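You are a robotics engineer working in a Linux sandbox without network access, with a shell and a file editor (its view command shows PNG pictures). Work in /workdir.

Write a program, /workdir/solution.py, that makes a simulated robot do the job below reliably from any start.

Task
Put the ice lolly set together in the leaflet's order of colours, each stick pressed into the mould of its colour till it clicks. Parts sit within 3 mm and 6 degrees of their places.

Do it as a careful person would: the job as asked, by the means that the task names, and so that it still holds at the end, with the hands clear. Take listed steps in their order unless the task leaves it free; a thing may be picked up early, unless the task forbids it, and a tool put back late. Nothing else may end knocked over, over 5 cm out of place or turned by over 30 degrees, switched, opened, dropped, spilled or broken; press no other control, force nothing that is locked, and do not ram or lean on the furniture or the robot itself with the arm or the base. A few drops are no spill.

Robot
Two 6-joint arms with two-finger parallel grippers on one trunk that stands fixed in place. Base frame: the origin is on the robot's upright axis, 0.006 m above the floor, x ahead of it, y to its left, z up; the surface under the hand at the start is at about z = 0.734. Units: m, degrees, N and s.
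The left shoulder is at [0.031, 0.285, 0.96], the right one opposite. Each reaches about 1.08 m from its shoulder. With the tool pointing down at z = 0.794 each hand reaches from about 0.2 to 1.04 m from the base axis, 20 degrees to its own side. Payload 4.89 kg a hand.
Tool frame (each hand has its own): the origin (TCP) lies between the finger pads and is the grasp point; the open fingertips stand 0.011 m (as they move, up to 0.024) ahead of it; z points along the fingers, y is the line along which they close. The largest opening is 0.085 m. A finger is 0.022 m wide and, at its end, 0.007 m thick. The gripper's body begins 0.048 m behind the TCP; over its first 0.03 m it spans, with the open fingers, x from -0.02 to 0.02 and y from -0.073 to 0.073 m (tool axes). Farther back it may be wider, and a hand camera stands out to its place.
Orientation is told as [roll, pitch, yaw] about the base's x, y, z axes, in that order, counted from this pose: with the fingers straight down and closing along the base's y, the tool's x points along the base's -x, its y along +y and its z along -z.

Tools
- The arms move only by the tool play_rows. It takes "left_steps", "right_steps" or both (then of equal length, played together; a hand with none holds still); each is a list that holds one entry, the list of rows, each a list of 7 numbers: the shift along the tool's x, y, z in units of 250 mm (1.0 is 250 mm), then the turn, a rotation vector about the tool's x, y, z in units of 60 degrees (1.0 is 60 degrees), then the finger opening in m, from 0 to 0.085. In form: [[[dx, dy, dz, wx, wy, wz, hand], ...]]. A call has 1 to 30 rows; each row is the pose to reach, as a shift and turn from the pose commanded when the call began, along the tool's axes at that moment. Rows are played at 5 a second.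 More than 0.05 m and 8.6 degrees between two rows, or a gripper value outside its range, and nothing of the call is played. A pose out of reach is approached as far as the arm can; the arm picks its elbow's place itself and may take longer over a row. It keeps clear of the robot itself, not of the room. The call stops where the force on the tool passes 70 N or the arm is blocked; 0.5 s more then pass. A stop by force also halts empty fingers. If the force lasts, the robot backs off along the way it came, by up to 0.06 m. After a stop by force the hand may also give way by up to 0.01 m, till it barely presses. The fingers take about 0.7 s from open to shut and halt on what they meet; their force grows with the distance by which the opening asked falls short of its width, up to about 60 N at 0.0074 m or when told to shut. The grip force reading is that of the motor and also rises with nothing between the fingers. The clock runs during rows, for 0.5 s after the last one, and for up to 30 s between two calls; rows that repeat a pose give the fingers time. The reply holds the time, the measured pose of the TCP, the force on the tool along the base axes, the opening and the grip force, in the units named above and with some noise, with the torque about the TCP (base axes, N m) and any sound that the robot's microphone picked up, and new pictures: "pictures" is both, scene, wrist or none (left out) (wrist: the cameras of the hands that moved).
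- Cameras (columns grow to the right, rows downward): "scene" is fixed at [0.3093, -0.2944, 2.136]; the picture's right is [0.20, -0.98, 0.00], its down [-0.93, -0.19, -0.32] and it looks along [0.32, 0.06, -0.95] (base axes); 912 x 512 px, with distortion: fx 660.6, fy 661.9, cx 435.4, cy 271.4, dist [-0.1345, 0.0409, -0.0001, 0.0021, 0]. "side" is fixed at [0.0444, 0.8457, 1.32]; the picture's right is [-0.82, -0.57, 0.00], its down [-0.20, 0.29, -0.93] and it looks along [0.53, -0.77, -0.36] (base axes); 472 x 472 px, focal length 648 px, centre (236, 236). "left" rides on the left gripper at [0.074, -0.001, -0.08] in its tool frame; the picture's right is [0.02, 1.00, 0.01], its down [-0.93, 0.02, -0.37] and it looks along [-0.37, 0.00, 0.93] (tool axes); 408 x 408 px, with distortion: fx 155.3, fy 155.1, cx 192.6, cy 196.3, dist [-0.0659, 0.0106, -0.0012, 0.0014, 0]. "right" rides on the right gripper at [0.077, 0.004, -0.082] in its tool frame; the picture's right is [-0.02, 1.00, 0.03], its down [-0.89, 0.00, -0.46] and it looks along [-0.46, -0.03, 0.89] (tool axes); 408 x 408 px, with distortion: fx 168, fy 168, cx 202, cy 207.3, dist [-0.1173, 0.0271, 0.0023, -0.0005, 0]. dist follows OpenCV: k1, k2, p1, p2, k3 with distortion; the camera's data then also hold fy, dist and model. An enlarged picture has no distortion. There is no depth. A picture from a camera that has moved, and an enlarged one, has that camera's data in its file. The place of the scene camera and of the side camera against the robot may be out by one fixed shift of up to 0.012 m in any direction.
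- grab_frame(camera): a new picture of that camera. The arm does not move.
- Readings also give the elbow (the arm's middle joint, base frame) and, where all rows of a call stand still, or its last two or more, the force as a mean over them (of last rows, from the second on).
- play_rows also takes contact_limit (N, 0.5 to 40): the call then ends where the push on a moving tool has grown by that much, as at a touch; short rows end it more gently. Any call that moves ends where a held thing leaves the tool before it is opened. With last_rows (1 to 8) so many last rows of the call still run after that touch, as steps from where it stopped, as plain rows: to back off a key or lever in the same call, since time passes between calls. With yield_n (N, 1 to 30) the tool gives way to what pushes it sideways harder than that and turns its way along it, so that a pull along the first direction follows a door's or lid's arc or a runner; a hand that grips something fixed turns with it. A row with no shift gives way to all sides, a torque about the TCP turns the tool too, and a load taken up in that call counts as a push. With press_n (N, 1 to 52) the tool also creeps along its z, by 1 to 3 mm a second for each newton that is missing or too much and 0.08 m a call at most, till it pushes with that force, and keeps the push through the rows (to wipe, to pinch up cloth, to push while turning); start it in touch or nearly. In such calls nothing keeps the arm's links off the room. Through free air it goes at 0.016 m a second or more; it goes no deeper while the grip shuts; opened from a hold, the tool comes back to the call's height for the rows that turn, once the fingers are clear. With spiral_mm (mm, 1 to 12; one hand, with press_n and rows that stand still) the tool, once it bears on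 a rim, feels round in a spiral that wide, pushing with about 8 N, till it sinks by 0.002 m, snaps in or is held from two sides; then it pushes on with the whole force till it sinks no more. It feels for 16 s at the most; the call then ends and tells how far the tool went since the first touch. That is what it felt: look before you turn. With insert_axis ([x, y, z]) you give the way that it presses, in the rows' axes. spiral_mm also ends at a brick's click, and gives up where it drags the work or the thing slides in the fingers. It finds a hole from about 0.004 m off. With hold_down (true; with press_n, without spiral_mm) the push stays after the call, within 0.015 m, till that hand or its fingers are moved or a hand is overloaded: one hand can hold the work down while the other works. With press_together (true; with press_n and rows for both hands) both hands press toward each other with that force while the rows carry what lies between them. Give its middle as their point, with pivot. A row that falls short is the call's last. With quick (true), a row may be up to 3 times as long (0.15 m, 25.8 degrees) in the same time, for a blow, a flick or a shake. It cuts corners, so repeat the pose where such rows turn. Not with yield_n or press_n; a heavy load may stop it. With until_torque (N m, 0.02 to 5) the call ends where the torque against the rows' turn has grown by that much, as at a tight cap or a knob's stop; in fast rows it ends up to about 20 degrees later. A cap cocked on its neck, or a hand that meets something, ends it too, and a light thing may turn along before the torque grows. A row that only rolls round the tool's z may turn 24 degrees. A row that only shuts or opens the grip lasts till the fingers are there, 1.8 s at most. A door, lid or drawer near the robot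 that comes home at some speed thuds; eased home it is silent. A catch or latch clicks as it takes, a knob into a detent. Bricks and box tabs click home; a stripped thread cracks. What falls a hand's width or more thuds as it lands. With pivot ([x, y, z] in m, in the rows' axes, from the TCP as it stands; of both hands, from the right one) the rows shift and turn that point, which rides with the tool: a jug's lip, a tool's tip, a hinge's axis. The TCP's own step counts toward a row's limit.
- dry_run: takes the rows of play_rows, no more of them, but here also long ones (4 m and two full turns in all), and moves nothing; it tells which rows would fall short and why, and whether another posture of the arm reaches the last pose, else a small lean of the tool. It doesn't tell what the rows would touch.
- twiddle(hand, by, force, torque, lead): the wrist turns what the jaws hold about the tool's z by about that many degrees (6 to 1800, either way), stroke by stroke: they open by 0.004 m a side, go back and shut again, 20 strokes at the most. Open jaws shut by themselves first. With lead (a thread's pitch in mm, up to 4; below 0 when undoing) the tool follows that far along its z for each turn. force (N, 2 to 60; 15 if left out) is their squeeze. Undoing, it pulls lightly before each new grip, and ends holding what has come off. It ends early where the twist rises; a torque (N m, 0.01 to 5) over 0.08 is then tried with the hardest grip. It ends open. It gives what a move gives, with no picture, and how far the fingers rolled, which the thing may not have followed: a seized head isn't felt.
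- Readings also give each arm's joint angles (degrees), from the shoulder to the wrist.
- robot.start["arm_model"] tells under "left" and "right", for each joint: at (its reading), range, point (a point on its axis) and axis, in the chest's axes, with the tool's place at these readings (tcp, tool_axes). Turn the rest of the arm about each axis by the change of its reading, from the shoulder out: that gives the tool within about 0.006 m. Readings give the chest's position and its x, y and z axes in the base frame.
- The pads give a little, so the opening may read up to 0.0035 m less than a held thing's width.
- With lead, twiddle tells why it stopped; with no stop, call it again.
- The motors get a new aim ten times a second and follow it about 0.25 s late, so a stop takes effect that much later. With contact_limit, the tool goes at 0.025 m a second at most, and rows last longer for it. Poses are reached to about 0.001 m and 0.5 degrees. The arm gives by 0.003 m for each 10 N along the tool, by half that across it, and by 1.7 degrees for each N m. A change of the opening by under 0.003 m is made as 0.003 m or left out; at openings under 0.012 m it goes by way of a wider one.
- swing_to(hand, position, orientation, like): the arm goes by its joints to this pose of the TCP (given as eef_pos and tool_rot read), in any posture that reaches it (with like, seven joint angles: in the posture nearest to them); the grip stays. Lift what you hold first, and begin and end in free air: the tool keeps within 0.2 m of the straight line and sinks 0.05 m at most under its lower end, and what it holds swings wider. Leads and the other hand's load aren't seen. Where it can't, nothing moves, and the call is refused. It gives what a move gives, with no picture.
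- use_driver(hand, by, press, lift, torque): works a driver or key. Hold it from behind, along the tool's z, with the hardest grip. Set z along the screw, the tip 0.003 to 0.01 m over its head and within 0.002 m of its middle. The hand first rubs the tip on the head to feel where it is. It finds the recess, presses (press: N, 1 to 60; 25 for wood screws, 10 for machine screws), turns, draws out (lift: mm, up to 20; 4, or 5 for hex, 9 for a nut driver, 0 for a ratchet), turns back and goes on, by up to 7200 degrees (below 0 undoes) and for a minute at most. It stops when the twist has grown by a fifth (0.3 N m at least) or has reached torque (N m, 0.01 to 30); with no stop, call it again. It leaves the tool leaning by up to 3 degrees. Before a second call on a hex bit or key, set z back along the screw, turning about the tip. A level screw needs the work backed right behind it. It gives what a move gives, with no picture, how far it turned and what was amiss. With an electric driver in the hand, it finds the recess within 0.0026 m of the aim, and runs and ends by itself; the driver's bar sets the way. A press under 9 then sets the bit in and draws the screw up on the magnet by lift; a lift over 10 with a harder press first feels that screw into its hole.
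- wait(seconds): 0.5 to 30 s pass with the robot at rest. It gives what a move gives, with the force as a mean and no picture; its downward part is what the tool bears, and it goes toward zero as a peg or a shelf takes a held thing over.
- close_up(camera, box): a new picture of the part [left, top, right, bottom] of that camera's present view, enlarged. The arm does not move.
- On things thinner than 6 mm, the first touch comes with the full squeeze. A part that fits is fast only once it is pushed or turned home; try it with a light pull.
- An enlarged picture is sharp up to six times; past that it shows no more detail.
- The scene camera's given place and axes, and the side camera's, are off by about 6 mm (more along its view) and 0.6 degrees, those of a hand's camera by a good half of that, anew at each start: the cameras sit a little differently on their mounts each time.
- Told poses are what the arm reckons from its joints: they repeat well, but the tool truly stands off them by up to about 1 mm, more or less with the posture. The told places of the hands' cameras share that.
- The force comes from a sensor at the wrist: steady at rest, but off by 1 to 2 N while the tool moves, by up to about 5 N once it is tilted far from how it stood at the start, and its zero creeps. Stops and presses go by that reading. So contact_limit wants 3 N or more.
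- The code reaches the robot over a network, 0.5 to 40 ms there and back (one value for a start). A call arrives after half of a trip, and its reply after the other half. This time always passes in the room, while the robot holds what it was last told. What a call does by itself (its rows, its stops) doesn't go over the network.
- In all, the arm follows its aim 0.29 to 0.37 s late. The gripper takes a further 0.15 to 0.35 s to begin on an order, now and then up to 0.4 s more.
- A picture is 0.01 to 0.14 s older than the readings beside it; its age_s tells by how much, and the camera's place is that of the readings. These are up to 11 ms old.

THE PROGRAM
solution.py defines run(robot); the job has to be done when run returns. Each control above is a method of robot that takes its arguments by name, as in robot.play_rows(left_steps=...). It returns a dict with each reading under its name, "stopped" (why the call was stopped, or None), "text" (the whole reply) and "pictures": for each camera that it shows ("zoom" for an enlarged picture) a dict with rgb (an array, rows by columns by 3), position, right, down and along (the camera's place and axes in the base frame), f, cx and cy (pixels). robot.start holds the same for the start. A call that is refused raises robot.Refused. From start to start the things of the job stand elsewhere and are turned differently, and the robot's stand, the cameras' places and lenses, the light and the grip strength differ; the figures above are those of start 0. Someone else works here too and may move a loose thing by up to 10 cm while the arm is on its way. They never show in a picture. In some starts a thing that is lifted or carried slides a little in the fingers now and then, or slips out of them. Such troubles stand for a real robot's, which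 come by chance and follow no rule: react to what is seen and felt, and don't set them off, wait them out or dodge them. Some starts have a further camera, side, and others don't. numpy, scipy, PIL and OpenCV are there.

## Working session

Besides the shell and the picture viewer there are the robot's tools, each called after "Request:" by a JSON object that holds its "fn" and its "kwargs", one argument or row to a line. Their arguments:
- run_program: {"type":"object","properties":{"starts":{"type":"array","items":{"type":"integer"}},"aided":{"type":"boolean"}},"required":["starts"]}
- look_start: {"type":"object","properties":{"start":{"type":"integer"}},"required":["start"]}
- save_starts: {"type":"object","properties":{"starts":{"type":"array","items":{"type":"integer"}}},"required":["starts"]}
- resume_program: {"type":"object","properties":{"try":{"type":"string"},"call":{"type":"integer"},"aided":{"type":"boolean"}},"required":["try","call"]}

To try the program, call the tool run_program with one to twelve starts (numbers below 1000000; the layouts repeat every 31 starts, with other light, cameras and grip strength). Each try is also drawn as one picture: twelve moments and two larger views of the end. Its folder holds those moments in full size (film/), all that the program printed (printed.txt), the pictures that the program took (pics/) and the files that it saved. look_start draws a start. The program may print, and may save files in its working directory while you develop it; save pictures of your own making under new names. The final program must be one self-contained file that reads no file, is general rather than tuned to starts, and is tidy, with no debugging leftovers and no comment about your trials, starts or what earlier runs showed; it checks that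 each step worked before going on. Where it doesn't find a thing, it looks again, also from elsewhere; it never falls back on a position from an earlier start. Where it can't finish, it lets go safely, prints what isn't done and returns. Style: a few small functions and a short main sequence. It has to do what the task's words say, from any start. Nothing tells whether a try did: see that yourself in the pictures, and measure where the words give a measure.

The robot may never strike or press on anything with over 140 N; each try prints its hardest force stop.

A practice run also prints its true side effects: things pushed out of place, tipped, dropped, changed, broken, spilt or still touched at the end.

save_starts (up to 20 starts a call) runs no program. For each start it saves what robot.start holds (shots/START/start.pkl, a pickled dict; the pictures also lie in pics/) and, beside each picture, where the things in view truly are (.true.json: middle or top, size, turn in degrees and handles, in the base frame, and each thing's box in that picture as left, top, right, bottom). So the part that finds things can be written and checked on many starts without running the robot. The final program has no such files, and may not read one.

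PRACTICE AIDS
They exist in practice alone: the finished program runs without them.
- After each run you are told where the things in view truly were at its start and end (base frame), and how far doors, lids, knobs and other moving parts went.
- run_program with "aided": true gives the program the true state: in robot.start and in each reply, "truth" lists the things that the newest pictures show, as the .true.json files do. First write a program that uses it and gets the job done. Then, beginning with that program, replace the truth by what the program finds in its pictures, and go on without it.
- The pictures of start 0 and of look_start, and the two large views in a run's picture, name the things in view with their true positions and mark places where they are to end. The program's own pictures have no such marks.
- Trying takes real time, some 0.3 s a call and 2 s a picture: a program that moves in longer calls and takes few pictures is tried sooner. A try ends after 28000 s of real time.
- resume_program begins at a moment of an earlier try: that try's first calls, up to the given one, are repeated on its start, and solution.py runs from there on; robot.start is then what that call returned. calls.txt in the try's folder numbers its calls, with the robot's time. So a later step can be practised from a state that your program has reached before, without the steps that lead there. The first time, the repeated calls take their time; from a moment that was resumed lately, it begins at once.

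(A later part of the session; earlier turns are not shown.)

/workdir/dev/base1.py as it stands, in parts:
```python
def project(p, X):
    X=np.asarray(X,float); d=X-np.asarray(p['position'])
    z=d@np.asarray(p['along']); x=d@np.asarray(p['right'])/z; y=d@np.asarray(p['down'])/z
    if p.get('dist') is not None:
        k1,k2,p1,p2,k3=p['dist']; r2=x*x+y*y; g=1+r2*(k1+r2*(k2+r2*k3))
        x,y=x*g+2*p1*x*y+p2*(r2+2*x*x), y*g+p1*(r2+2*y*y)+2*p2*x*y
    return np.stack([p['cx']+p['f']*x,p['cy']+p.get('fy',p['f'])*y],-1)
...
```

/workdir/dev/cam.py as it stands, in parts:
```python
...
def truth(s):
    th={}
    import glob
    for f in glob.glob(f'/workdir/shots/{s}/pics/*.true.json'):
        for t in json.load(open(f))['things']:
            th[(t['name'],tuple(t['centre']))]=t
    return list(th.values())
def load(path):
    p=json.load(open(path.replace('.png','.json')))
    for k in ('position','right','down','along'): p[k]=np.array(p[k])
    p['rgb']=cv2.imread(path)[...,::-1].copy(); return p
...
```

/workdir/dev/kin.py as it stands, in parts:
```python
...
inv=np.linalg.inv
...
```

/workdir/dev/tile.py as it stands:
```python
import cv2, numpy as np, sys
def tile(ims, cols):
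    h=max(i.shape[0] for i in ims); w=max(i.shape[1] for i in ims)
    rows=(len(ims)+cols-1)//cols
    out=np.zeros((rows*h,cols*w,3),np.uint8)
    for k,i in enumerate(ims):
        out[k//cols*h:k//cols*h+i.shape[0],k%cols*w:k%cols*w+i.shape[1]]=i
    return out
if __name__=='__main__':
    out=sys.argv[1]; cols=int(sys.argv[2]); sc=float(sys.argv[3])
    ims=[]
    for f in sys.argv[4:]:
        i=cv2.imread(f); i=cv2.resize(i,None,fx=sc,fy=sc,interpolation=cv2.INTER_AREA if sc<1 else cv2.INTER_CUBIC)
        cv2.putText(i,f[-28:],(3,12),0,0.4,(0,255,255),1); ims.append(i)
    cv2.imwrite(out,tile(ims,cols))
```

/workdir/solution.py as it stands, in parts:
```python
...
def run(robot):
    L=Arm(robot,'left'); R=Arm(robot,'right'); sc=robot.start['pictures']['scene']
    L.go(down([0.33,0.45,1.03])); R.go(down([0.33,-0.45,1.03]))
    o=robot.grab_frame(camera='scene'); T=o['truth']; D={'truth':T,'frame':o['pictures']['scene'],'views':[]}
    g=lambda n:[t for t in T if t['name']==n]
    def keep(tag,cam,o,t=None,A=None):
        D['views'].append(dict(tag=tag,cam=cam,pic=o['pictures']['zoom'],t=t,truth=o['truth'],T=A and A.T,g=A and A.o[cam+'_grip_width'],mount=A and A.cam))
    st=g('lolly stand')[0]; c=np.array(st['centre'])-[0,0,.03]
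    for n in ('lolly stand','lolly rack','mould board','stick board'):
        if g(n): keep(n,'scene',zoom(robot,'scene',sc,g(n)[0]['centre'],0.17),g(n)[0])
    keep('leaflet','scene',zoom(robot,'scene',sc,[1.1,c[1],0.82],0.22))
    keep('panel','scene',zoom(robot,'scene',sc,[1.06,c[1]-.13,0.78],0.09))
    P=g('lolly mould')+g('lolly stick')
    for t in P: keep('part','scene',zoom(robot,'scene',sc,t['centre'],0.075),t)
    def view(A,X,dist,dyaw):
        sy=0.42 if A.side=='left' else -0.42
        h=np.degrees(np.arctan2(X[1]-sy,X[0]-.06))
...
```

View /workdir/v/a.jpg

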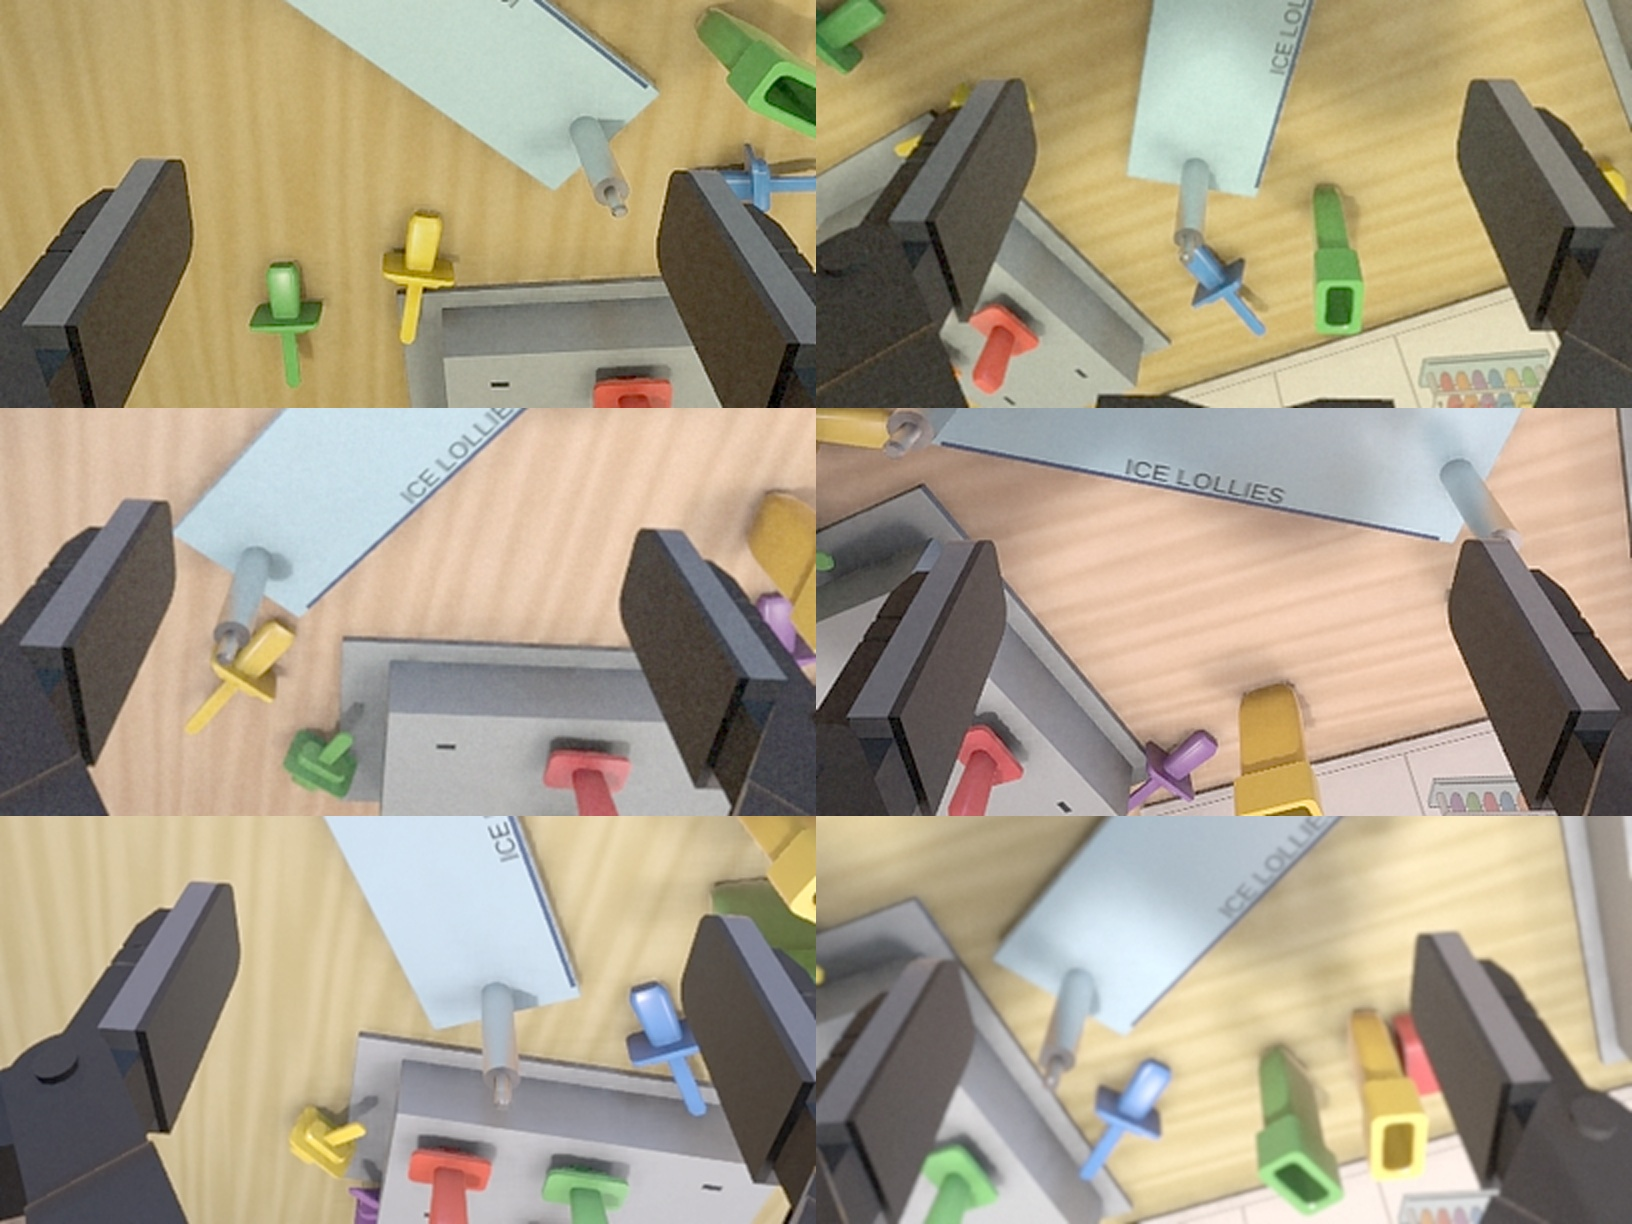

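```bash
mkdir -p /workdir/src && cd /workdir && cat > src/10_geometry.py <<'E'
"""Put the ice lolly set together: rack on the stand, moulds in the rack, sticks in the moulds.

Things are located by fitting the edges of their shapes to close-ups. Poses are 4 x 4 matrices in
the base frame, in metres and degrees; shapes are drawn in millimetres at the set's nominal size.
"""
import itertools
from collections import namedtuple
from functools import lru_cache

import cv2
import numpy as np
from numpy.linalg import inv, norm
from scipy.optimize import linear_sum_assignment
from scipy.spatial import ConvexHull
from scipy.spatial.transform import Rotation

MM = 0.001
HUES = {"red": 0, "orange": 23, "yellow": 45, "green": 107, "blue": 215, "purple": 288}


class Trouble(Exception):
    """A step did not go as planned."""


# ---------------------------------------------------------------- poses

def pose(position=(0, 0, 0), rotation=np.eye(3)):
    matrix = np.eye(4)
    matrix[:3, :3], matrix[:3, 3] = rotation, position
    return matrix


def shift(x=0, y=0, z=0):
    return pose((x, y, z))


def turn(axis, degrees):
    return twisted(np.r_[0, 0, 0, np.radians(degrees) * np.eye(3)["xyz".index(axis)]])


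def twisted(twist):
    """The pose of a shift and a rotation vector."""
    return pose(twist[:3], cv2.Rodrigues(np.array(twist[3:], float))[0])


def twist_of(matrix):
    return np.r_[matrix[:3, 3], Rotation.from_matrix(matrix[:3, :3]).as_rotvec()]


def apply(matrix, points):
    return points @ matrix[:3, :3].T + matrix[:3, 3]


def unit(vectors):
    return vectors / (norm(vectors, axis=-1, keepdims=True) + 1e-12)


def dot(a, b):
    return (a * b).sum(-1)


def ramp(value, low, high):
    return np.clip((value - low) / (high - low), 0, 1)


DOWN = turn("y", 180)


E
cat > src/20_shapes.py <<'E'
# ---------------------------------------------------------------- shapes

def ring(width, depth, z, radius=0, x=0, y=0):
    """The corners of a level rectangle, rounded by a radius."""
    corners = []
    for quarter, (sx, sy) in enumerate([(1, 1), (-1, 1), (-1, -1), (1, -1)]):
        for angle in np.radians(90 * quarter + np.array([0, 30, 60, 90] if radius else [0])):
            corners.append((x + sx * (width / 2 - radius) + radius * np.cos(angle),
                            y + sy * (depth / 2 - radius) + radius * np.sin(angle), z))
    return corners


def block(width, depth, bottom, top, radius=0, x=0, y=0):
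    return ring(width, depth, bottom, radius, x, y) + ring(width, depth, top, radius, x, y)


def hull_edges(hull):
    """Each edge of a convex hull: its two ends and the normals of its two faces."""
    normals = hull.equations[:, :3]
    for face, neighbours in enumerate(hull.neighbors):
        for corner, other in enumerate(neighbours):
            if other > face and normals[face] @ normals[other] < 0.9999:
                start, end = hull.points[np.delete(hull.simplices[face], corner)]
                yield start, end, normals[face], normals[other], hull.points.mean(0)


class Shape:
    """A body of convex pieces with outlines marked on its top, and sample points on all edges."""

    def __init__(self, pieces, marks=(), spacing=2.5):
        hulls = [ConvexHull(np.array(piece) * MM) for piece in pieces]
        self.planes = [np.unique(hull.equations.round(7), axis=0) for hull in hulls]
        self.lows = np.array([hull.min_bound for hull in hulls])
        self.highs = np.array([hull.max_bound for hull in hulls])
        self.middle = (self.lows.min(0) + self.highs.max(0)) / 2
        self.radius = norm(self.highs.max(0) - self.middle)
        edges = [edge for hull in hulls for edge in hull_edges(hull)]
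        for mark in marks:
            corners, up = np.array(mark) * MM, np.array([0, 0, 1.0])
            edges += [(a, b, up, up, a) for a, b in zip(corners, np.roll(corners, 1, 0))]
        samples, lengths = [], []
        for start, end, first, second, core in edges:
            length = norm(end - start)
            count = max(round(length / (spacing * MM)), int(length > 0.5 * MM))
            for share in (np.arange(count) + 0.5) / max(count, 1):
                point = start + share * (end - start)
                samples.append((point, unit(end - start), first, second, 0.75 * point + 0.25 * core))
                lengths.append(length / count)
        self.points, self.tangents, self.first, self.second, self.inner = np.swapaxes(samples, 0, 1)
        self.lengths = np.array(lengths)
        self.sharp = dot(self.first, self.second) < 0.6


PITCH, PIN_X, POST_TOP, PIN_TOP = 38, 127, 72, 88
RACK_WIDTH, RACK_TOP = 58, 8
COLLAR, MOULD_TOP, GUARD, STICK_TOP = 62, 84, 51, 91
SLOTS = [PITCH * (k - 2.5) for k in range(6)]
POCKETS = list(itertools.product((-80, 0, 80), (-36, 36)))

SHAPES = {
    "stand": Shape([block(290, 90, 0, 12)]
                   + [block(18, 18, 12, POST_TOP, 9, x) for x in (-PIN_X, PIN_X)]
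                   + [block(8, 8, POST_TOP, PIN_TOP - 1, 4, x) for x in (-PIN_X, PIN_X)],
                   [[(-135, -42, 12), (135, -42, 12)]], 5),
    "rack": Shape([block(276, RACK_WIDTH, 0, RACK_TOP)],
                  [ring(21, 41, RACK_TOP, x=x) for x in SLOTS]
                  + [ring(9, 9, RACK_TOP, x=x) for x in (-PIN_X, PIN_X)], 6),
    "mould": Shape([ring(12, 25, 0, 3) + ring(18, 36, 5, 4) + block(20, 40, 16, COLLAR, 5),
                    block(27, 47, COLLAR, MOULD_TOP, 4.5)], [ring(15, 35, MOULD_TOP, 4)]),
    "stick": Shape([ring(2, 6, 0) + block(3.6, 10, 4, 44),
                    ring(11.3, 31, 44, 3) + block(14.3, 34, 45.5, GUARD, 4),
                    block(27, 47, GUARD, 54, 4.5),
                    ring(10, 18, 54, 3) + ring(11.5, 21, 87, 3.5) + ring(8, 16, STICK_TOP, 2.5)]),
    "mould board": Shape([block(280, 240, 0, 6, x=-5, y=41), block(240, 135, 6, 46)],
                         [ring(42, 22, 46, x=x, y=y) for x, y in POCKETS], 8),
    "stick board": Shape([block(280, 150, 0, 6, x=-5), block(232, 122, 6, 46)],
                         [ring(11, 5, 46, x=x, y=y) for x, y in POCKETS], 8),
    "leaflet": Shape([block(420, 300, -2, 0, y=150)], spacing=10),
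}


def fingertip(opening):
    """How far the fingertips stand ahead of the TCP at an opening."""
    return np.sqrt(0.05715 ** 2 - (opening / 2 - 0.005) ** 2) - 0.0324


def pads(opening):
    """The two finger pads as pieces, for an opening in millimetres."""
    tip = fingertip(opening * MM) / MM
    outline = [(x, tip + z) for x, z, _ in ring(22, 10, 0, 5, y=-5)] + [(-11, tip - 37.5), (11, tip - 37.5)]
    return [[(x, side * (opening / 2 + y), z) for x, z in outline for y in (0, 7.5)] for side in (-1, 1)]


class Thing:
    """A shape at a pose and a size."""

    def __init__(self, kind, place, size=1.0, colour=None, shape=None):
        self.kind, self.place, self.size, self.colour = kind, place, size, colour
        self.shape = shape or SHAPES[kind]

    def __str__(self):
        return f"{self.colour} {self.kind}" if self.colour in HUES else self.kind

    def at(self, place):
        return Thing(self.kind, place, self.size, self.colour, self.shape)

    def outward(self, points):
        return apply(self.place, self.size * np.asarray(points))

    def inward(self, points):
        return (points - self.place[:3, 3]) @ self.place[:3, :3] / self.size

    @property
    def middle(self):
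        return self.outward(self.shape.middle)

    def hides(self, points, eye):
        """Which of the points it hides from an eye."""
        points, eye = self.inward(points), self.inward(eye)
        hidden = np.zeros(len(points), bool)
        near = norm(np.cross(unit(points - eye), self.shape.middle - eye), axis=1) < self.shape.radius
        for planes in self.shape.planes if near.any() else ():
            height = points[near] @ planes[:, :3].T + planes[:, 3] + 0.15 * MM
            slope = (eye - points[near]) @ planes[:, :3].T + 1e-12
            enter = np.where(slope < 0, -height / slope, 0).max(1)
            leave = np.where(slope > 0, -height / slope, 1).min(1)
            hidden[near] |= enter < leave
        return hidden


E
cat > src/30_vision.py <<'E'
# ---------------------------------------------------------------- pictures

class Camera:
    """What is known about a camera: its mounting error and its white balance."""

    def __init__(self, name, frame):
        self.name, self.frame = name, frame
        self.error, self.gains = np.eye(4), np.ones(3)


def told_pose(picture):
    return pose(picture["position"], np.transpose([picture[k] for k in ("right", "down", "along")]))


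def sample(image, pixels):
    pixels = np.float32(pixels)
    return cv2.remap(image, pixels[..., 0], pixels[..., 1], cv2.INTER_LINEAR)


def edge_field(rgb):
    """The squared colour gradient with its angle doubled, so that both polarities look alike."""
    smooth = cv2.GaussianBlur(np.sqrt(rgb + 0.03), (0, 0), 0.8)
    dx, dy = cv2.Scharr(smooth, -1, 1, 0) / 32, cv2.Scharr(smooth, -1, 0, 1) / 32
    return np.dstack([dot(dx, dx) - dot(dy, dy), 2 * dot(dx, dy)])


def strength(field, angle):
    """How strong an edge is whose normal has that angle."""
    return np.sqrt(np.maximum(field[..., 0] * np.cos(2 * angle) + field[..., 1] * np.sin(2 * angle), 0))


def likeness(rgb, colour):
    """How much each pixel looks like a colour, from 0 to 1."""
    hue, saturation, value = cv2.split(cv2.cvtColor(np.float32(rgb), cv2.COLOR_RGB2HSV))
    if colour == "grey":
        return ramp(-saturation, -0.35, -0.2) * (value > 0)
    if colour == "pale blue":
        return ramp(-abs(hue - 190), -70, -45) * ramp(saturation, 0.01, 0.06)
    off = abs((hue - HUES[colour] + 180) % 360 - 180)
    if HUES[colour] < 60:
        return ramp(-off, -14, -8) * ramp(saturation, 0.35, 0.65)
    return ramp(-off, -35, -20) * ramp(saturation, 0.22, 0.38)


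class View:
    """A close-up with the pose of its camera."""

    def __init__(self, camera, picture, fingers=()):
        self.camera, self.told, self.fingers = camera, told_pose(picture), list(fingers)
        self.focal, self.centre = picture["f"], np.array([picture["cx"], picture["cy"]])
        self.raw = np.float32(picture["rgb"]) / 255
        self.edges = edge_field(self.raw)
        self.grain = 0.003 + 2 * np.sqrt(np.median(norm(self.edges[::4, ::4], axis=2)))

    @property
    def place(self):
        return self.told @ self.camera.error

    @property
    def eye(self):
        return self.place[:3, 3]

    def project(self, points):
        local = apply(inv(self.place), points)
        return self.centre + self.focal * local[..., :2] / np.maximum(local[..., 2:], MM)

    def flat(self, plane, half_width, half_height, cell):
        """The picture as if it were painted on a plane, in cells of a given size."""
        xs, ys = (cell * np.arange(-round(h / cell), round(h / cell) + 1) for h in (half_width, half_height))
        grid = np.dstack(np.broadcast_arrays(xs, ys[:, None], 0))
        blur = 0.35 * cell * self.focal / norm(plane[:3, 3] - self.eye)
        image = sample(cv2.GaussianBlur(self.raw, (0, 0), blur), self.project(apply(plane, grid)))
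        return image * np.float32(self.camera.gains)

    def visible(self, thing, others=()):
        """The indices of the thing's edge samples that should show."""
        shape = thing.shape
        ray = thing.inward(self.eye) - shape.points
        first, second = dot(ray, shape.first) > 0, dot(ray, shape.second) > 0
        shown = np.flatnonzero((first != second) | (shape.sharp & first))
        points = thing.outward(shape.points[shown])
        pixels = self.project(points)
        keep = ((pixels > 3) & (pixels < np.array(self.raw.shape[1::-1]) - 4)).all(1)
        for other in [thing, *others, *self.fingers]:
            keep[keep] = ~other.hides(points[keep], self.eye)
        return shown[keep]


# ---------------------------------------------------------------- fitting shapes to pictures

Match = namedtuple("Match", "view thing shown pixels normals weights")
Freedom = namedtuple("Freedom", "doubt effect change")


def match(view, thing, shown, reach):
    """For each shown edge sample, the picture's edge that lies within reach of it."""
    points = thing.outward(thing.shape.points[shown])
    pixels = view.project(points)
    along = unit(view.project(points + MM * thing.shape.tangents[shown] @ thing.place[:3, :3].T) - pixels)
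    normals = along[:, ::-1] * (1, -1)
    span = max(3, round(reach * view.focal / norm(thing.middle - view.eye)))
    offsets = np.arange(-span - 1, span + 2)
    field = sample(view.edges, pixels[:, None] + offsets[:, None] * normals[:, None])
    profile = strength(field, np.arctan2(normals[:, 1:], normals[:, :1]))
    before, here, after = profile[:, :-2], profile[:, 1:-1], profile[:, 2:]
    quality = ((here > before) & (here >= after)) * here ** 2 / (here + view.grain) ** 2
    best = np.arange(len(shown)), (quality * np.exp(-(offsets[1:-1] / span) ** 2)).argmax(1)
    fraction = (after - before)[best] / (2 * (2 * here - before - after)[best] + 1e-9)
    found = pixels + normals * (best[1] - span + np.clip(fraction, -0.5, 0.5))[:, None]
    return Match(view, thing, shown, found, normals, ramp(quality[best], 0.1, 0.5))


def misfit(found):
    """The matched points, how far each lies off its edge, and the direction in which that grows."""
    view, place = found.view, found.view.place
    points = found.thing.outward(found.thing.shape.points[found.shown])
    across = np.c_[found.normals, dot(found.normals, view.centre - found.pixels) / view.focal]
    across = unit(across) @ place[:3, :3].T
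    return points, dot(points - place[:3, 3], across), across


def agreement(matches, tolerance):
    """The share of the shown edges that the pictures bear out."""
    lengths = np.concatenate([m.thing.shape.lengths[m.shown] for m in matches])
    hits = np.concatenate([m.weights * np.exp(-(misfit(m)[1] / tolerance) ** 2) for m in matches])
    return lengths @ hits / (lengths.sum() + 0.01)


def rigid(concerns, frame, change, shift_doubt, turn_doubt):
    """The freedom to shift (mm) and turn (degrees) in a frame, for the matches that it concerns."""
    def effect(found, points, across):
        lever = np.cross(points - frame(found)[:3, 3], across)
        return np.c_[across @ frame(found)[:3, :3], lever @ frame(found)[:3, :3]] * concerns(found)
    return Freedom(np.r_[np.ones(3) * shift_doubt * MM, np.ones(3) * np.radians(turn_doubt)], effect, change)


def movable(things, shift_doubt, turn_doubt, frame=None):
    """The freedom of things to move as one."""
    frame = pose(things[0].middle) if frame is None else frame

    def change(step):
        for thing in things:
            thing.place = frame @ twisted(step) @ inv(frame) @ thing.place
    return rigid(lambda m: m.thing in things, lambda m: frame, change, shift_doubt, turn_doubt)


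def adjust(freedoms, reaches, matcher):
    """Robust least squares on the freedoms, with matches that are taken anew for each reach."""
    doubt = np.concatenate([freedom.doubt for freedom in freedoms])
    ends = np.cumsum([len(freedom.doubt) for freedom in freedoms])
    total = np.zeros(len(doubt))
    for reach in reaches:
        matches = matcher(reach * MM)
        for spread in (reach / 2 * MM, reach / 4 * MM):
            normal, slope = np.eye(len(doubt)), total.copy()
            for found in matches:
                points, off, across = misfit(found)
                effect = np.hstack([freedom.effect(found, points, across) for freedom in freedoms]) * doubt
                weights = 0.1 * found.weights * spread ** 2 / (spread ** 2 + off ** 2) ** 2
                normal += effect.T * weights @ effect
                slope += effect.T * weights @ off
            step = -np.linalg.solve(normal, slope)
            total += step
            for freedom, part in zip(freedoms, np.split(step * doubt, ends)):
                freedom.change(part)


def fit(things, views, freedoms, others=(), reaches=(4, 3, 2, 1.5, 1, 1)):
    """Move the things onto their edges in the views. Gives the agreement and the last matches."""
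    def matcher(reach):
        pairs = [(view, thing, view.visible(thing, [t for t in [*things, *others] if t is not thing]))
                 for view in views for thing in things]
        return [match(*pair, reach) for pair in pairs if len(pair[2])]
    adjust(freedoms, reaches, matcher)
    matches = matcher(reaches[-1] * MM)
    return agreement(matches, 0.7 * reaches[-1] * MM) if matches else 0, matches


def search(view, guesses, reach, cell, others=()):
    """Slide each guess over the table to where its outline and colour suit best; the best first."""
    plane, eye = pose(guesses[0].middle), view.eye
    slack, half = round(reach / cell), round((reach + 1.4 * max(g.shape.radius for g in guesses)) / cell)
    image = view.flat(plane, half * cell, half * cell, cell)
    field = edge_field(image)
    size = np.sqrt(norm(field, axis=2)) + 1e-6
    maps = [(strength(field, k * np.pi / 12) / size) ** 12 * size / (size + 0.012) for k in range(12)]
    maps = [cv2.blur(cv2.dilate(np.float32(m), np.ones((3, 3))), (3, 3)) for m in maps]
    maps = np.uint8(255 * np.array(maps + [likeness(image, guesses[0].colour)]))
    windows = np.lib.stride_tricks.sliding_window_view(maps, (2 * slack + 1,) * 2, axis=(1, 2))

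    def on_plane(points):
        return (eye + (points - eye) * (plane[2, 3] - eye[2]) / (points[:, 2:] - eye[2]) - plane[:3, 3]) / cell

    def mean(layers, cells):
        columns, rows = np.clip(np.rint(cells[:, :2]).astype(int) + half - slack, 0, 2 * (half - slack)).T
        return windows[layers, rows, columns].sum(0, np.uint16) / (255.0 * len(rows))

    results = []
    for guess in guesses:
        shape, shown = guess.shape, view.visible(guess, others)
        if len(shown) > 20:
            shown = shown[::len(shown) // 150 + 1]
            cells = on_plane(guess.outward(shape.points[shown]))
            along = on_plane(guess.outward(shape.points[shown] + MM * shape.tangents[shown])) - cells
            layers = np.rint(np.arctan2(along[:, 0], -along[:, 1]) * 12 / np.pi).astype(int) % 12
            score = mean(layers, cells) + 0.5 * mean(12, on_plane(guess.outward(shape.inner[shown[::3]])))
            row, column = np.unravel_index(score.argmax(), score.shape)
            place = shift((column - slack) * cell, (row - slack) * cell) @ guess.place
            results.append((score[row, column], guess.at(place)))
    return sorted(results, key=lambda result: -result[0])


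E
cat > dev/off.py <<'E'
import glob,pickle,sys,time,os
for f in sorted(glob.glob('/workdir/src/*.py')): exec(compile(open(f).read(),f,'exec'))
sys.path.insert(0,'/workdir/dev')
from tile import tile
np.set_printoptions(precision=2,suppress=True,linewidth=170)
STARTS=[0,9,11,17,19,21,28,29]
def data(s): return pickle.load(open(f'/workdir/runs/011_start{s}/data.pkl','rb'))
def draw(view,things,others=(),k=1,crop=None,text=''):
    im=np.uint8(np.clip(view.raw,0,1)*255); im=cv2.resize(im,None,fx=k,fy=k,interpolation=cv2.INTER_CUBIC if k>=1 else cv2.INTER_AREA)
    for t in things:
        sh=view.visible(t,[o for o in [*things,*others] if o is not t])
        for p in (view.project(t.outward(t.shape.points[sh]))+.5)*k-.5:
            cv2.circle(im,(int(p[0]*16),int(p[1]*16)),10,(255,0,255) if t.colour not in('purple','red') else (0,255,255),-1,cv2.LINE_AA,4)
    if crop:
        c=np.int32(view.project(things[0].middle)*k); im=cv2.getRectSubPix(im,(crop,crop),(float(c[0]),float(c[1])))
    cv2.putText(im,text,(3,14),0,0.5,(0,0,0),3); cv2.putText(im,text,(3,14),0,0.5,(255,255,255),1)
    return im
def save(name,ims,cols): cv2.imwrite(f'/workdir/v/{name}.jpg',tile(ims,cols)[...,::-1],[1,90])
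def yaw(T): return np.degrees(np.arctan2(T[1,0],T[0,0]))
E
cat > /tmp/a.py <<'E'
exec(open('dev/off.py').read())
ims=[]
for s in STARTS:
    D=data(s); cam=Camera('scene',D['frame'])
    st=[t for t in D['truth'] if t['name']=='lolly stand'][0]; z=st['foot_top_z'][0]; size=st['size'][0]/.29
    v=View(cam,D['views'][0]['pic']); t0=time.time()
    c=st['centre']
    G=[Thing('stand',shift(c[0],c[1],.734)@turn('z',a),k,'pale blue') for a in range(0,180,4) for k in (.94,1,1.05)]
    R=search(v,G,.1,.004); t1=time.time()
    best=[]
    for a in (0,180):
        t=R[0][1].at(R[0][1].place@turn('z',a))
        sc,m=fit([t],[v],[movable([t],(10,10,100),(.5,.5,5))],reaches=(10,7,5,3,2,1.5,1,1)); best.append((sc,t))
    sc,t=max(best,key=lambda b:b[0])
    print(s,size,R[0][0],R[0][1].size,[b[0] for b in best],yaw(t.place),st['yaw'],t1-t0,time.time()-t1,v.grain)
    ims.append(draw(v,[t],crop=520))
save('a',ims,4)
E
rm -f v/*.jpg; python3 /tmp/a.py
```

```text
0 0.9517241379310346 1.1789602033113185 0.94 [np.float64(0.6308470585445135), np.float64(0.6308470585445048)] 134.44019745876065 135.0 0.11350822448730469 0.022236347198486328 0.01296415
9 0.9689655172413795 1.033891411835849 0.94 [np.float64(0.3908968344292656), np.float64(0.3908968344292645)] 102.8042308391968 -78.0 0.11306643486022949 0.022980213165283203 0.011680035
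11 1.0379310344827586 1.1232156862745097 1.05 [np.float64(0.4996197891506956), np.float64(0.4996197891506973)] -124.38745584776574 56.0 0.11278200149536133 0.020267963409423828 0.011984212
17 0.9827586206896551 1.0913071895424835 1 [np.float64(0.6477044760101652), np.float64(0.6477044760101613)] 82.4641658157761 -98.0 0.11539292335510254 0.02245640754699707 0.011944249
19 1.0482758620689656 1.1062254901960784 1 [np.float64(0.2190200207561571), np.float64(0.21902002075617263)] -86.24421256231165 -84.0 0.11244750022888184 0.021825313568115234 0.012011625
21 1.0482758620689656 1.111281045751634 1 [np.float64(0.5631036576255606), np.float64(0.563103657625512)] 117.16029059079253 118.0 0.11263775825500488 0.02024245262145996 0.0118174255
28 1.0482758620689656 1.096921224630203 1 [np.float64(0.5061685461521647), np.float64(0.5061685461521739)] -84.54416187600401 -85.0 0.11039495468139648 0.022333860397338867 0.012193188
29 1.0172413793103448 1.1207450980392157 0.94 [np.float64(0.48740824801568894), np.float64(0.4874082480156946)] -177.534263005275 -177.0 0.11035895347595215 0.020582914352416992 0.012733009
```

View /workdir/v/a.jpg

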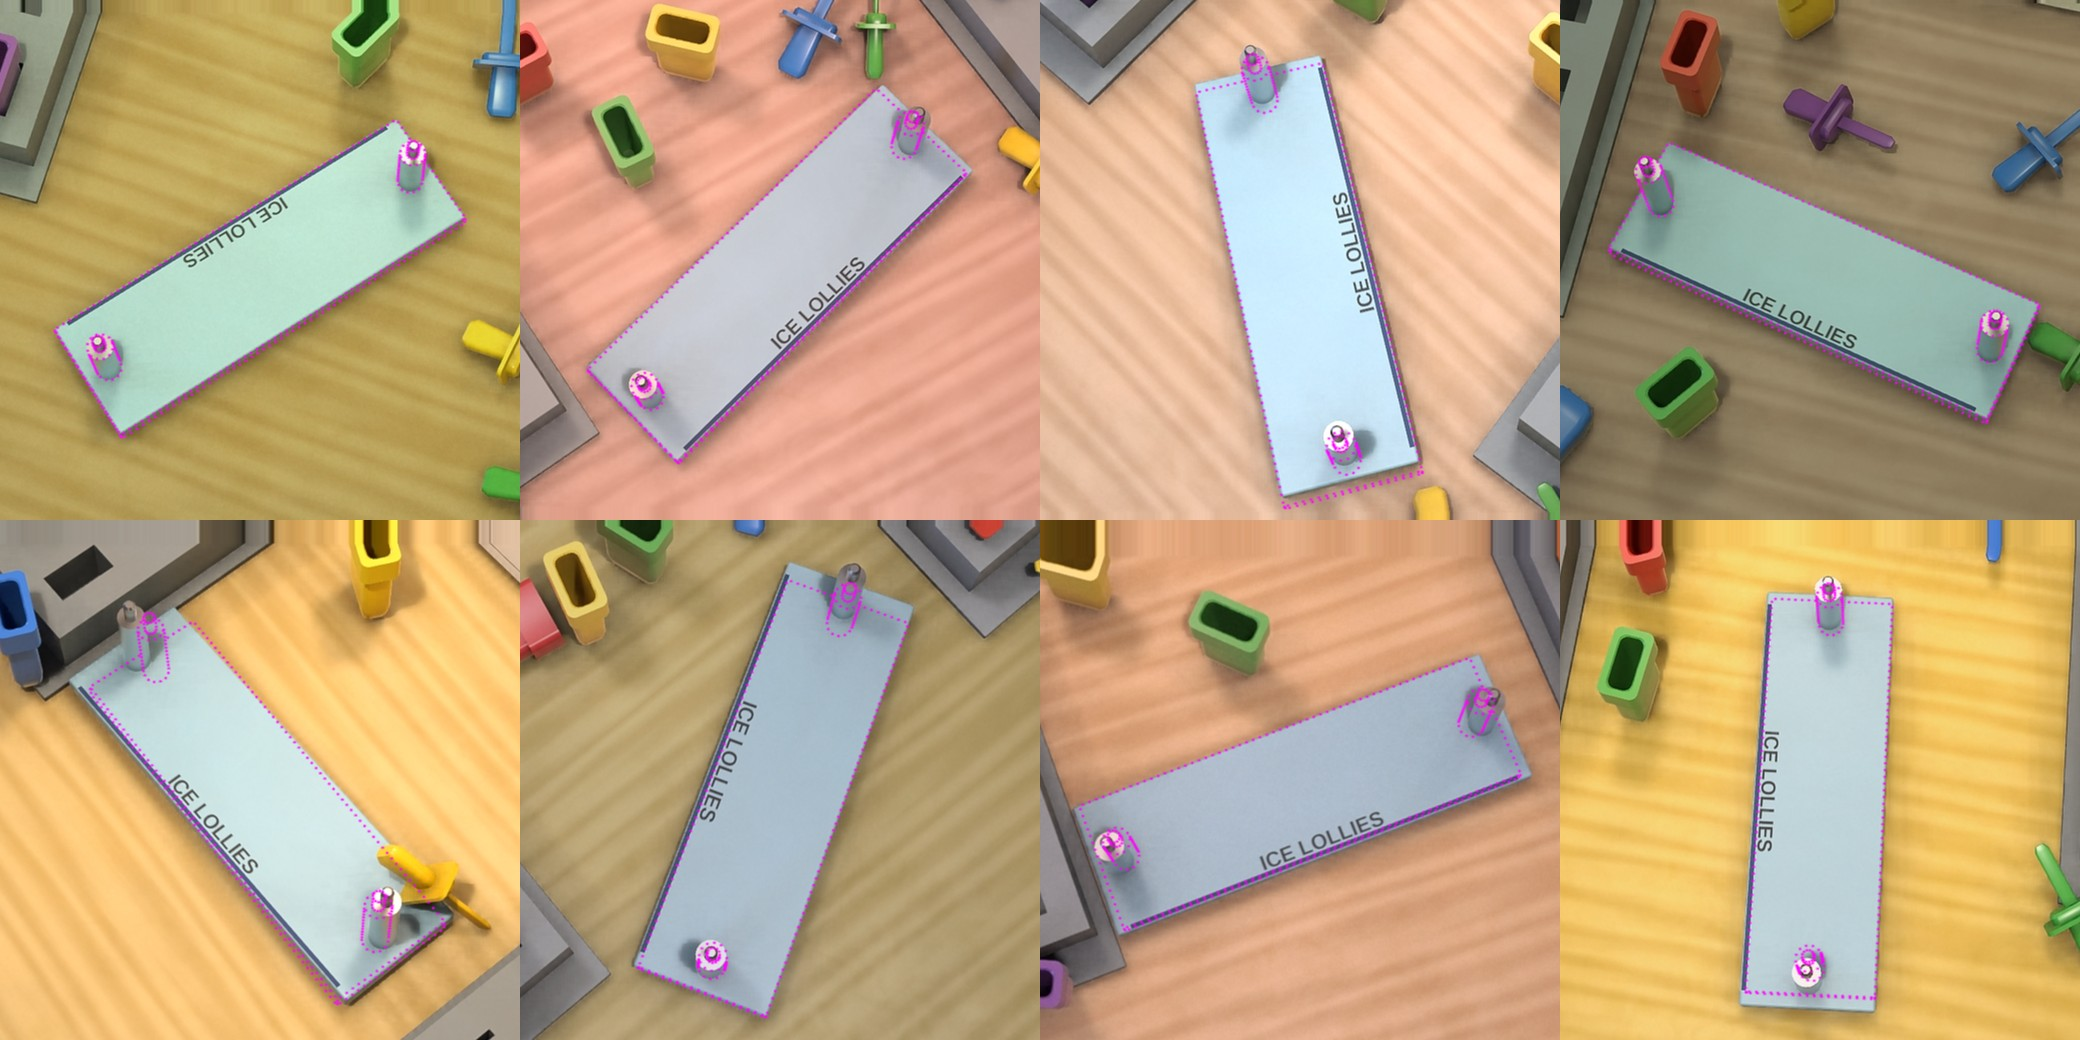

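```bash
cd /workdir && sed -i 's/edges += \[(a, b, up, up, a)/edges += [(a, b, up, -up, a)/' src/20_shapes.py && cat > /tmp/a.py <<'E'
import sys; sys.path.insert(0,'dev')
from cam import *
for s in list(range(31))+[45]:
    if s==14: continue
    T=truth(s)
    g=lambda n:[t for t in T if t['name']==n]
    print(s,[(t['centre'],t['yaw'],t['tilt'],t['foot_top_z']) for t in g('lolly stand')],[ (t['tilt'],t['foot_top_z'][0]) for t in g('mould board')+g('stick board')], sorted(t['tilt'] for t in g('lolly stick')), sorted(t['tilt'] for t in g('lolly mould') if t['tilt']))
E
python3 /tmp/a.py
```

```text
0 [([0.695, -0.17, 0.776], 135.0, 0, [0.734, 0.818])] [(0, 0.734), (0, 0.734)] [1, 1, 104, 104, 104, 104] [86]
1 [([0.78, 0.087, 0.782], -96.0, 0, [0.735, 0.828])] [(0, 0.735), (0, 0.735)] [0, 0, 104, 104, 104, 104] []
2 [([0.776, -0.004, 0.781], 87.0, 0, [0.739, 0.823])] [(0, 0.739)] [0, 0, 0, 104, 104, 112] []
3 [([0.758, -0.034, 0.788], 166.0, 0, [0.747, 0.829])] [(0, 0.747)] [1, 1, 104, 104, 104, 104] []
4 [([0.744, 0.11, 0.776], -87.0, 0, [0.731, 0.821])] [(0, 0.731), (0, 0.731)] [0, 0, 97, 103, 104, 104] [86]
5 [([0.784, -0.013, 0.795], -84.0, 0, [0.748, 0.841])] [(0, 0.748)] [0, 0, 104, 104, 107, 107] []
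6 [([0.715, -0.086, 0.794], 34.0, 0, [0.748, 0.839])] [(0, 0.748), (0, 0.748)] [0, 1, 4, 95, 104, 104] [86]
7 [([0.765, 0.006, 0.777], -97.0, 0, [0.731, 0.823])] [(0, 0.731)] [0, 1, 1, 101, 107, 107] []
8 [([0.754, -0.045, 0.781], -142.0, 0, [0.738, 0.824])] [(0, 0.738)] [0, 0, 93, 104, 104, 104] []
9 [([0.752, 0.061, 0.773], -78.0, 0, [0.73, 0.815])] [(0, 0.73), (0, 0.73)] [0, 0, 104, 104, 109, 112] [86]
10 [([0.744, -0.025, 0.793], -76.0, 0, [0.747, 0.84])] [(1, 0.747), (0, 0.747)] [0, 0, 93, 104, 104, 107] [1, 1, 1]
11 [([0.719, 0.024, 0.776], 56.0, 0, [0.731, 0.822])] [(0, 0.731)] [0, 0, 104, 104, 104, 108] [1, 1, 86]
12 [([0.726, -0.041, 0.777], 28.0, 0, [0.733, 0.821])] [(0, 0.733), (0, 0.733)] [0, 0, 104, 104, 104, 104] [86]
13 [([0.742, -0.039, 0.783], -77.0, 0, [0.737, 0.829])] [(0, 0.737), (0, 0.737)] [0, 0, 93, 104, 104, 104] [86]
15 [([0.734, -0.034, 0.777], -7.0, 0, [0.735, 0.819])] [(0, 0.735), (0, 0.735)] [1, 1, 104, 104, 104, 104] []
16 [([0.722, -0.021, 0.78], -24.0, 0, [0.736, 0.825])] [(0, 0.736), (0, 0.736)] [0, 0, 100, 104, 107, 107] []
17 [([0.764, 0.159, 0.793], -98.0, 0, [0.75, 0.836])] [(0, 0.75), (0, 0.75)] [0, 0, 104, 104, 104, 104] [86]
18 [([0.702, 0.098, 0.776], -36.0, 0, [0.735, 0.817])] [(0, 0.735)] [0, 2, 104, 104, 104, 104] []
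19 [([0.79, 0.163, 0.789], -84.0, 0, [0.743, 0.835])] [(0, 0.743)] [0, 0, 54, 107, 107, 107] [86]
20 [([0.773, 0.117, 0.784], -88.0, 0, [0.738, 0.831])] [(0, 0.738)] [0, 0, 104, 104, 104, 107] [86, 86]
21 [([0.704, 0.036, 0.787], 118.0, 0, [0.741, 0.833])] [(0, 0.741)] [0, 0, 0, 104, 106, 107] [86]
22 [([0.666, 0.301, 0.792], 35.0, 0, [0.75, 0.834])] [(0, 0.75), (0, 0.75)] [0, 1, 100, 104, 104, 104] []
23 [([0.771, 0.03, 0.783], -24.0, 0, [0.739, 0.827])] [(0, 0.739)] [0, 0, 0, 93, 104, 108] []
24 [([0.78, -0.055, 0.787], 38.0, 0, [0.741, 0.833])] [(0, 0.741), (0, 0.741)] [0, 0, 104, 104, 104, 104] []
25 [([0.742, -0.086, 0.784], -95.0, 0, [0.74, 0.827])] [(0, 0.74)] [0, 0, 104, 104, 106, 108] [86]
26 [([0.731, 0.105, 0.777], -153.0, 0, [0.734, 0.819])] [(0, 0.734)] [0, 0, 104, 104, 104, 104] []
27 [([0.757, -0.006, 0.777], -95.0, 0, [0.733, 0.821])] [(0, 0.733)] [0, 0, 104, 104, 105, 113] []
28 [([0.762, -0.01, 0.787], -85.0, 0, [0.74, 0.833])] [(0, 0.74)] [0, 0, 0, 104, 104, 104] [86]
29 [([0.711, -0.129, 0.779], -177.0, 0, [0.734, 0.824])] [(0, 0.734), (0, 0.734)] [0, 1, 104, 104, 104, 107] [86]
30 [([0.769, 0.008, 0.776], 36.0, 0, [0.733, 0.819])] [(0, 0.733)] [0, 0, 0, 104, 104, 107] []
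45 [([0.779, -0.032, 0.782], -91.0, 0, [0.736, 0.829])] [(0, 0.736)] [0, 0, 78, 93, 107, 107] [86]
```

```bash
cd /workdir && python3 - <<'E'
import re
p='src/30_vision.py'; s=open(p).read()
s=s.replace('''def adjust(freedoms''','''def resizable(things, doubt):
    """The freedom of things to grow by one common share."""
    def effect(found, points, across):
        return dot(points - found.thing.place[:3, 3], across)[:, None] * (found.thing in things)

    def change(step):
        for thing in things:
            thing.size *= 1 + step[0]
    return Freedom(np.array([doubt]), effect, change)


def mounting(camera, shift_doubt, turn_doubt):
    """The freedom of a camera to sit off its told pose in all its views."""
    def change(step):
        camera.error = camera.error @ inv(twisted(step))
    return rigid(lambda m: m.view.camera is camera, lambda m: m.view.place, change, shift_doubt, turn_doubt)


def standpoint(view, shift_doubt, turn_doubt):
    """The freedom of one view to have been taken a little off its told pose."""
    def change(step):
        view.told = view.told @ inv(twisted(step))
    return rigid(lambda m: m.view is view, lambda m: view.place, change, shift_doubt, turn_doubt)


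def adjust(freedoms''')
open(p,'w').write(s)
E
cat >> dev/off.py <<'E'
def true_thing(t,size,colour=None):
    kind=t['name'].replace('lolly ',''); th=Thing(kind,np.eye(4),size,colour)
    if t['tilt']>20: R=turn('z',t['yaw'])@turn('y',t['tilt'])
    else: R=turn('z',t['yaw'])
    th.place=pose(t['centre'])@R@pose(-size*th.shape.middle); return th
def truecal(s,use_pads=True,verbose=False):
    D=data(s); cams={n:Camera(n,None) for n in('scene','left','right')}
    st=[t for t in D['truth'] if t['name']=='lolly stand'][0]; size=st['size'][0]/.29
    stand=true_thing(st,size,'grey'); rack=true_thing([t for t in D['truth'] if t['name']=='lolly rack'][0],size,'grey')
    M=[];fr=[];V=[];P=[]
    for d in D['views']:
        if d['tag'] not in('lolly stand','lolly rack','cal'): continue
        fing=[]
        if d['cam']!='scene':
            fing=[Thing('pads',d['T'],shape=Shape(pads(85.2),spacing=1.5))]
            pv=View(cams[d['cam']],d['pic']); p=fing[0].at(fing[0].place)
            sc,m=fit([p],[pv],[movable([p],5,.5,pv.place)],reaches=(8,8,6,4,3,2,1.5,1,.7)); P.append((pv,fing[0]))
            if verbose: print('pads',round(sc,2),twist_of(inv(fing[0].place)@p.place)[:3]*1000)
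            if use_pads: M+=[x._replace(thing=fing[0]) for x in m]
        v=View(cams[d['cam']],d['pic'],fing); V.append(v)
        if fing: fr.append(standpoint(v,.6,.1))
        for th in (stand,rack):
            if len(v.visible(th))<110: continue
            t=search(v,[th.at(th.place@turn('z',a)) for a in (-1,0,1)],.04,.002)[0][1]
            sc,m=fit([t],[v],[movable([t],(10,10,30),2)],reaches=(5,4,3,2,1.5,1,1))
            if verbose: print(d['cam'],th,round(sc,2))
            M+=[x._replace(thing=th) for x in m]
    T0=stand.place.copy(); R0=rack.place.copy()
    fr+=[mounting(cams['scene'],15,1),mounting(cams['left'],4,.5),mounting(cams['right'],4,.5),movable([stand],(30,30,0),(0,0,5)),movable([rack],(30,30,3),2),movable([stand,rack],(0,0,20),0),resizable([stand,rack],.03)]
    adjust(fr,(40,20,10,5,3,2,1.5,1,1),lambda r:M)
    print(s,'agree %.2f'%agreement(M,.0007),'size %.4f %.4f'%(size,stand.size),'stand',(stand.place-T0)[:3,3]*1000,'rack',(rack.place-R0)[:3,3]*1000,*[twist_of(c.error)*[1e3,1e3,1e3,57,57,57] for c in list(cams.values())[1:]])
    return D,cams,stand,rack,V,P,M
E
cat > /tmp/a.py <<'E'
exec(open('dev/off.py').read())
ims=[]
for s in STARTS:
    D,cams,stand,rack,V,P,M=truecal(s,False,s==0)
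    for pv,p in P[:1]+P[-1:]:
        q=p.at(p.place); fit([q],[pv],[movable([q],5,.01)],reaches=(3,2,1.5,1,.7)); print('   pads off',twist_of(inv(p.place)@q.place)[:3]*1000)
    if s in(0,19): ims+=[draw(v,[stand,rack]+v.fingers,k=1.6) for v in V[2:5]]
save('a',ims,3)
E
rm -f v/*.jpg; python3 /tmp/a.py
```

```text
scene stand 0.72
scene rack 0.94
pads 0.43 [0.96 0.99 2.66]
left stand 0.6
pads 0.41 [0.35 1.05 4.02]
left stand 0.66
pads 0.39 [0.79 1.23 2.41]
left rack 0.96
pads 0.4 [0.48 3.16 3.2 ]
right stand 0.79
pads 0.59 [-0.71  3.6   4.27]
right stand 0.64
0 agree 0.73 size 0.9517 0.9492 stand [-0.61  0.57 -4.07] rack [-1.56  1.54 -3.62] [-1.48 -1.23 -1.13 -0.05 -0.02 -0.12] [-3.39 -0.18 -0.27  0.02  0.05  0.11]
   pads off [ 0.19 -0.26  3.86]
   pads off [ 0.75 -0.27  2.78]
9 agree 0.65 size 0.9690 0.9682 stand [ 0.85  0.26 -2.85] rack [-0.01  1.07 -1.84] [ 3.23  1.61  2.57  0.29 -0.23 -0.01] [-4.31  0.88 -1.98  0.18 -0.22  0.05]
   pads off [0.52 1.69 1.24]
   pads off [-1.38 -0.11  1.01]
11 agree 0.76 size 1.0379 1.0387 stand [ 0.36 -0.12 -2.23] rack [ 0.11  0.17 -1.48] [ 0.32  3.31 -2.02  0.23 -0.05 -0.06] [-1.06 -3.58  2.88  0.72  0.4   0.23]
   pads off [0.46 0.69 1.66]
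   pads off [ 1.07 -1.58 -2.02]
17 agree 0.69 size 0.9828 0.9858 stand [ 1.24  0.61 -3.2 ] rack [-0.44  0.62  0.55] [ 2.13  1.39  2.02 -0.02 -0.25  0.11] [-4.72 -1.36 -2.73  0.21  0.41 -0.32]
   pads off [ 1.08  1.48 -1.56]
   pads off [-0.79  0.12  0.65]
19 agree 0.64 size 1.0483 1.0509 stand [-0.55 -0.87 -4.82] rack [-0.94 -1.4  -3.21] [ 2.71  1.25 -1.62  0.04  0.22 -0.42] [-2.94 -3.84  1.25  0.23 -0.04 -0.27]
   pads off [1.68 0.53 1.64]
   pads off [ 3.31 -0.42  0.52]
21 agree 0.71 size 1.0483 1.0488 stand [ 0.82  0.45 -4.73] rack [-0.8   0.85 -2.27] [ 0.78  0.78 -0.34 -0.06 -0.36 -0.26] [ 0.82 -1.51 -0.89  0.12 -0.1   0.11]
   pads off [1.2  1.21 1.74]
   pads off [ 0.84 -0.5   3.06]
28 agree 0.65 size 1.0483 1.0546 stand [ 0.61  0.16 -2.08] rack [-1.54  1.89  2.01] [ 4.36 -1.02  1.82 -0.01  0.33  0.08] [-1.84  2.71 -0.68  0.12  0.   -0.07]
   pads off [ 1.07  1.15 -3.88]
   pads off [-0.07  0.35 -0.99]
29 agree 0.72 size 1.0172 1.0122 stand [-1.08 -0.24 -1.4 ] rack [-1.86 -0.99  1.88] [ 2.9  -1.66 -1.1   0.16  0.41 -0.11] [-0.76 -1.98  0.32  0.24 -0.29 -0.03]
   pads off [ 0.69 -0.13 -0.05]
   pads off [ 0.79 -0.15  0.25]
```

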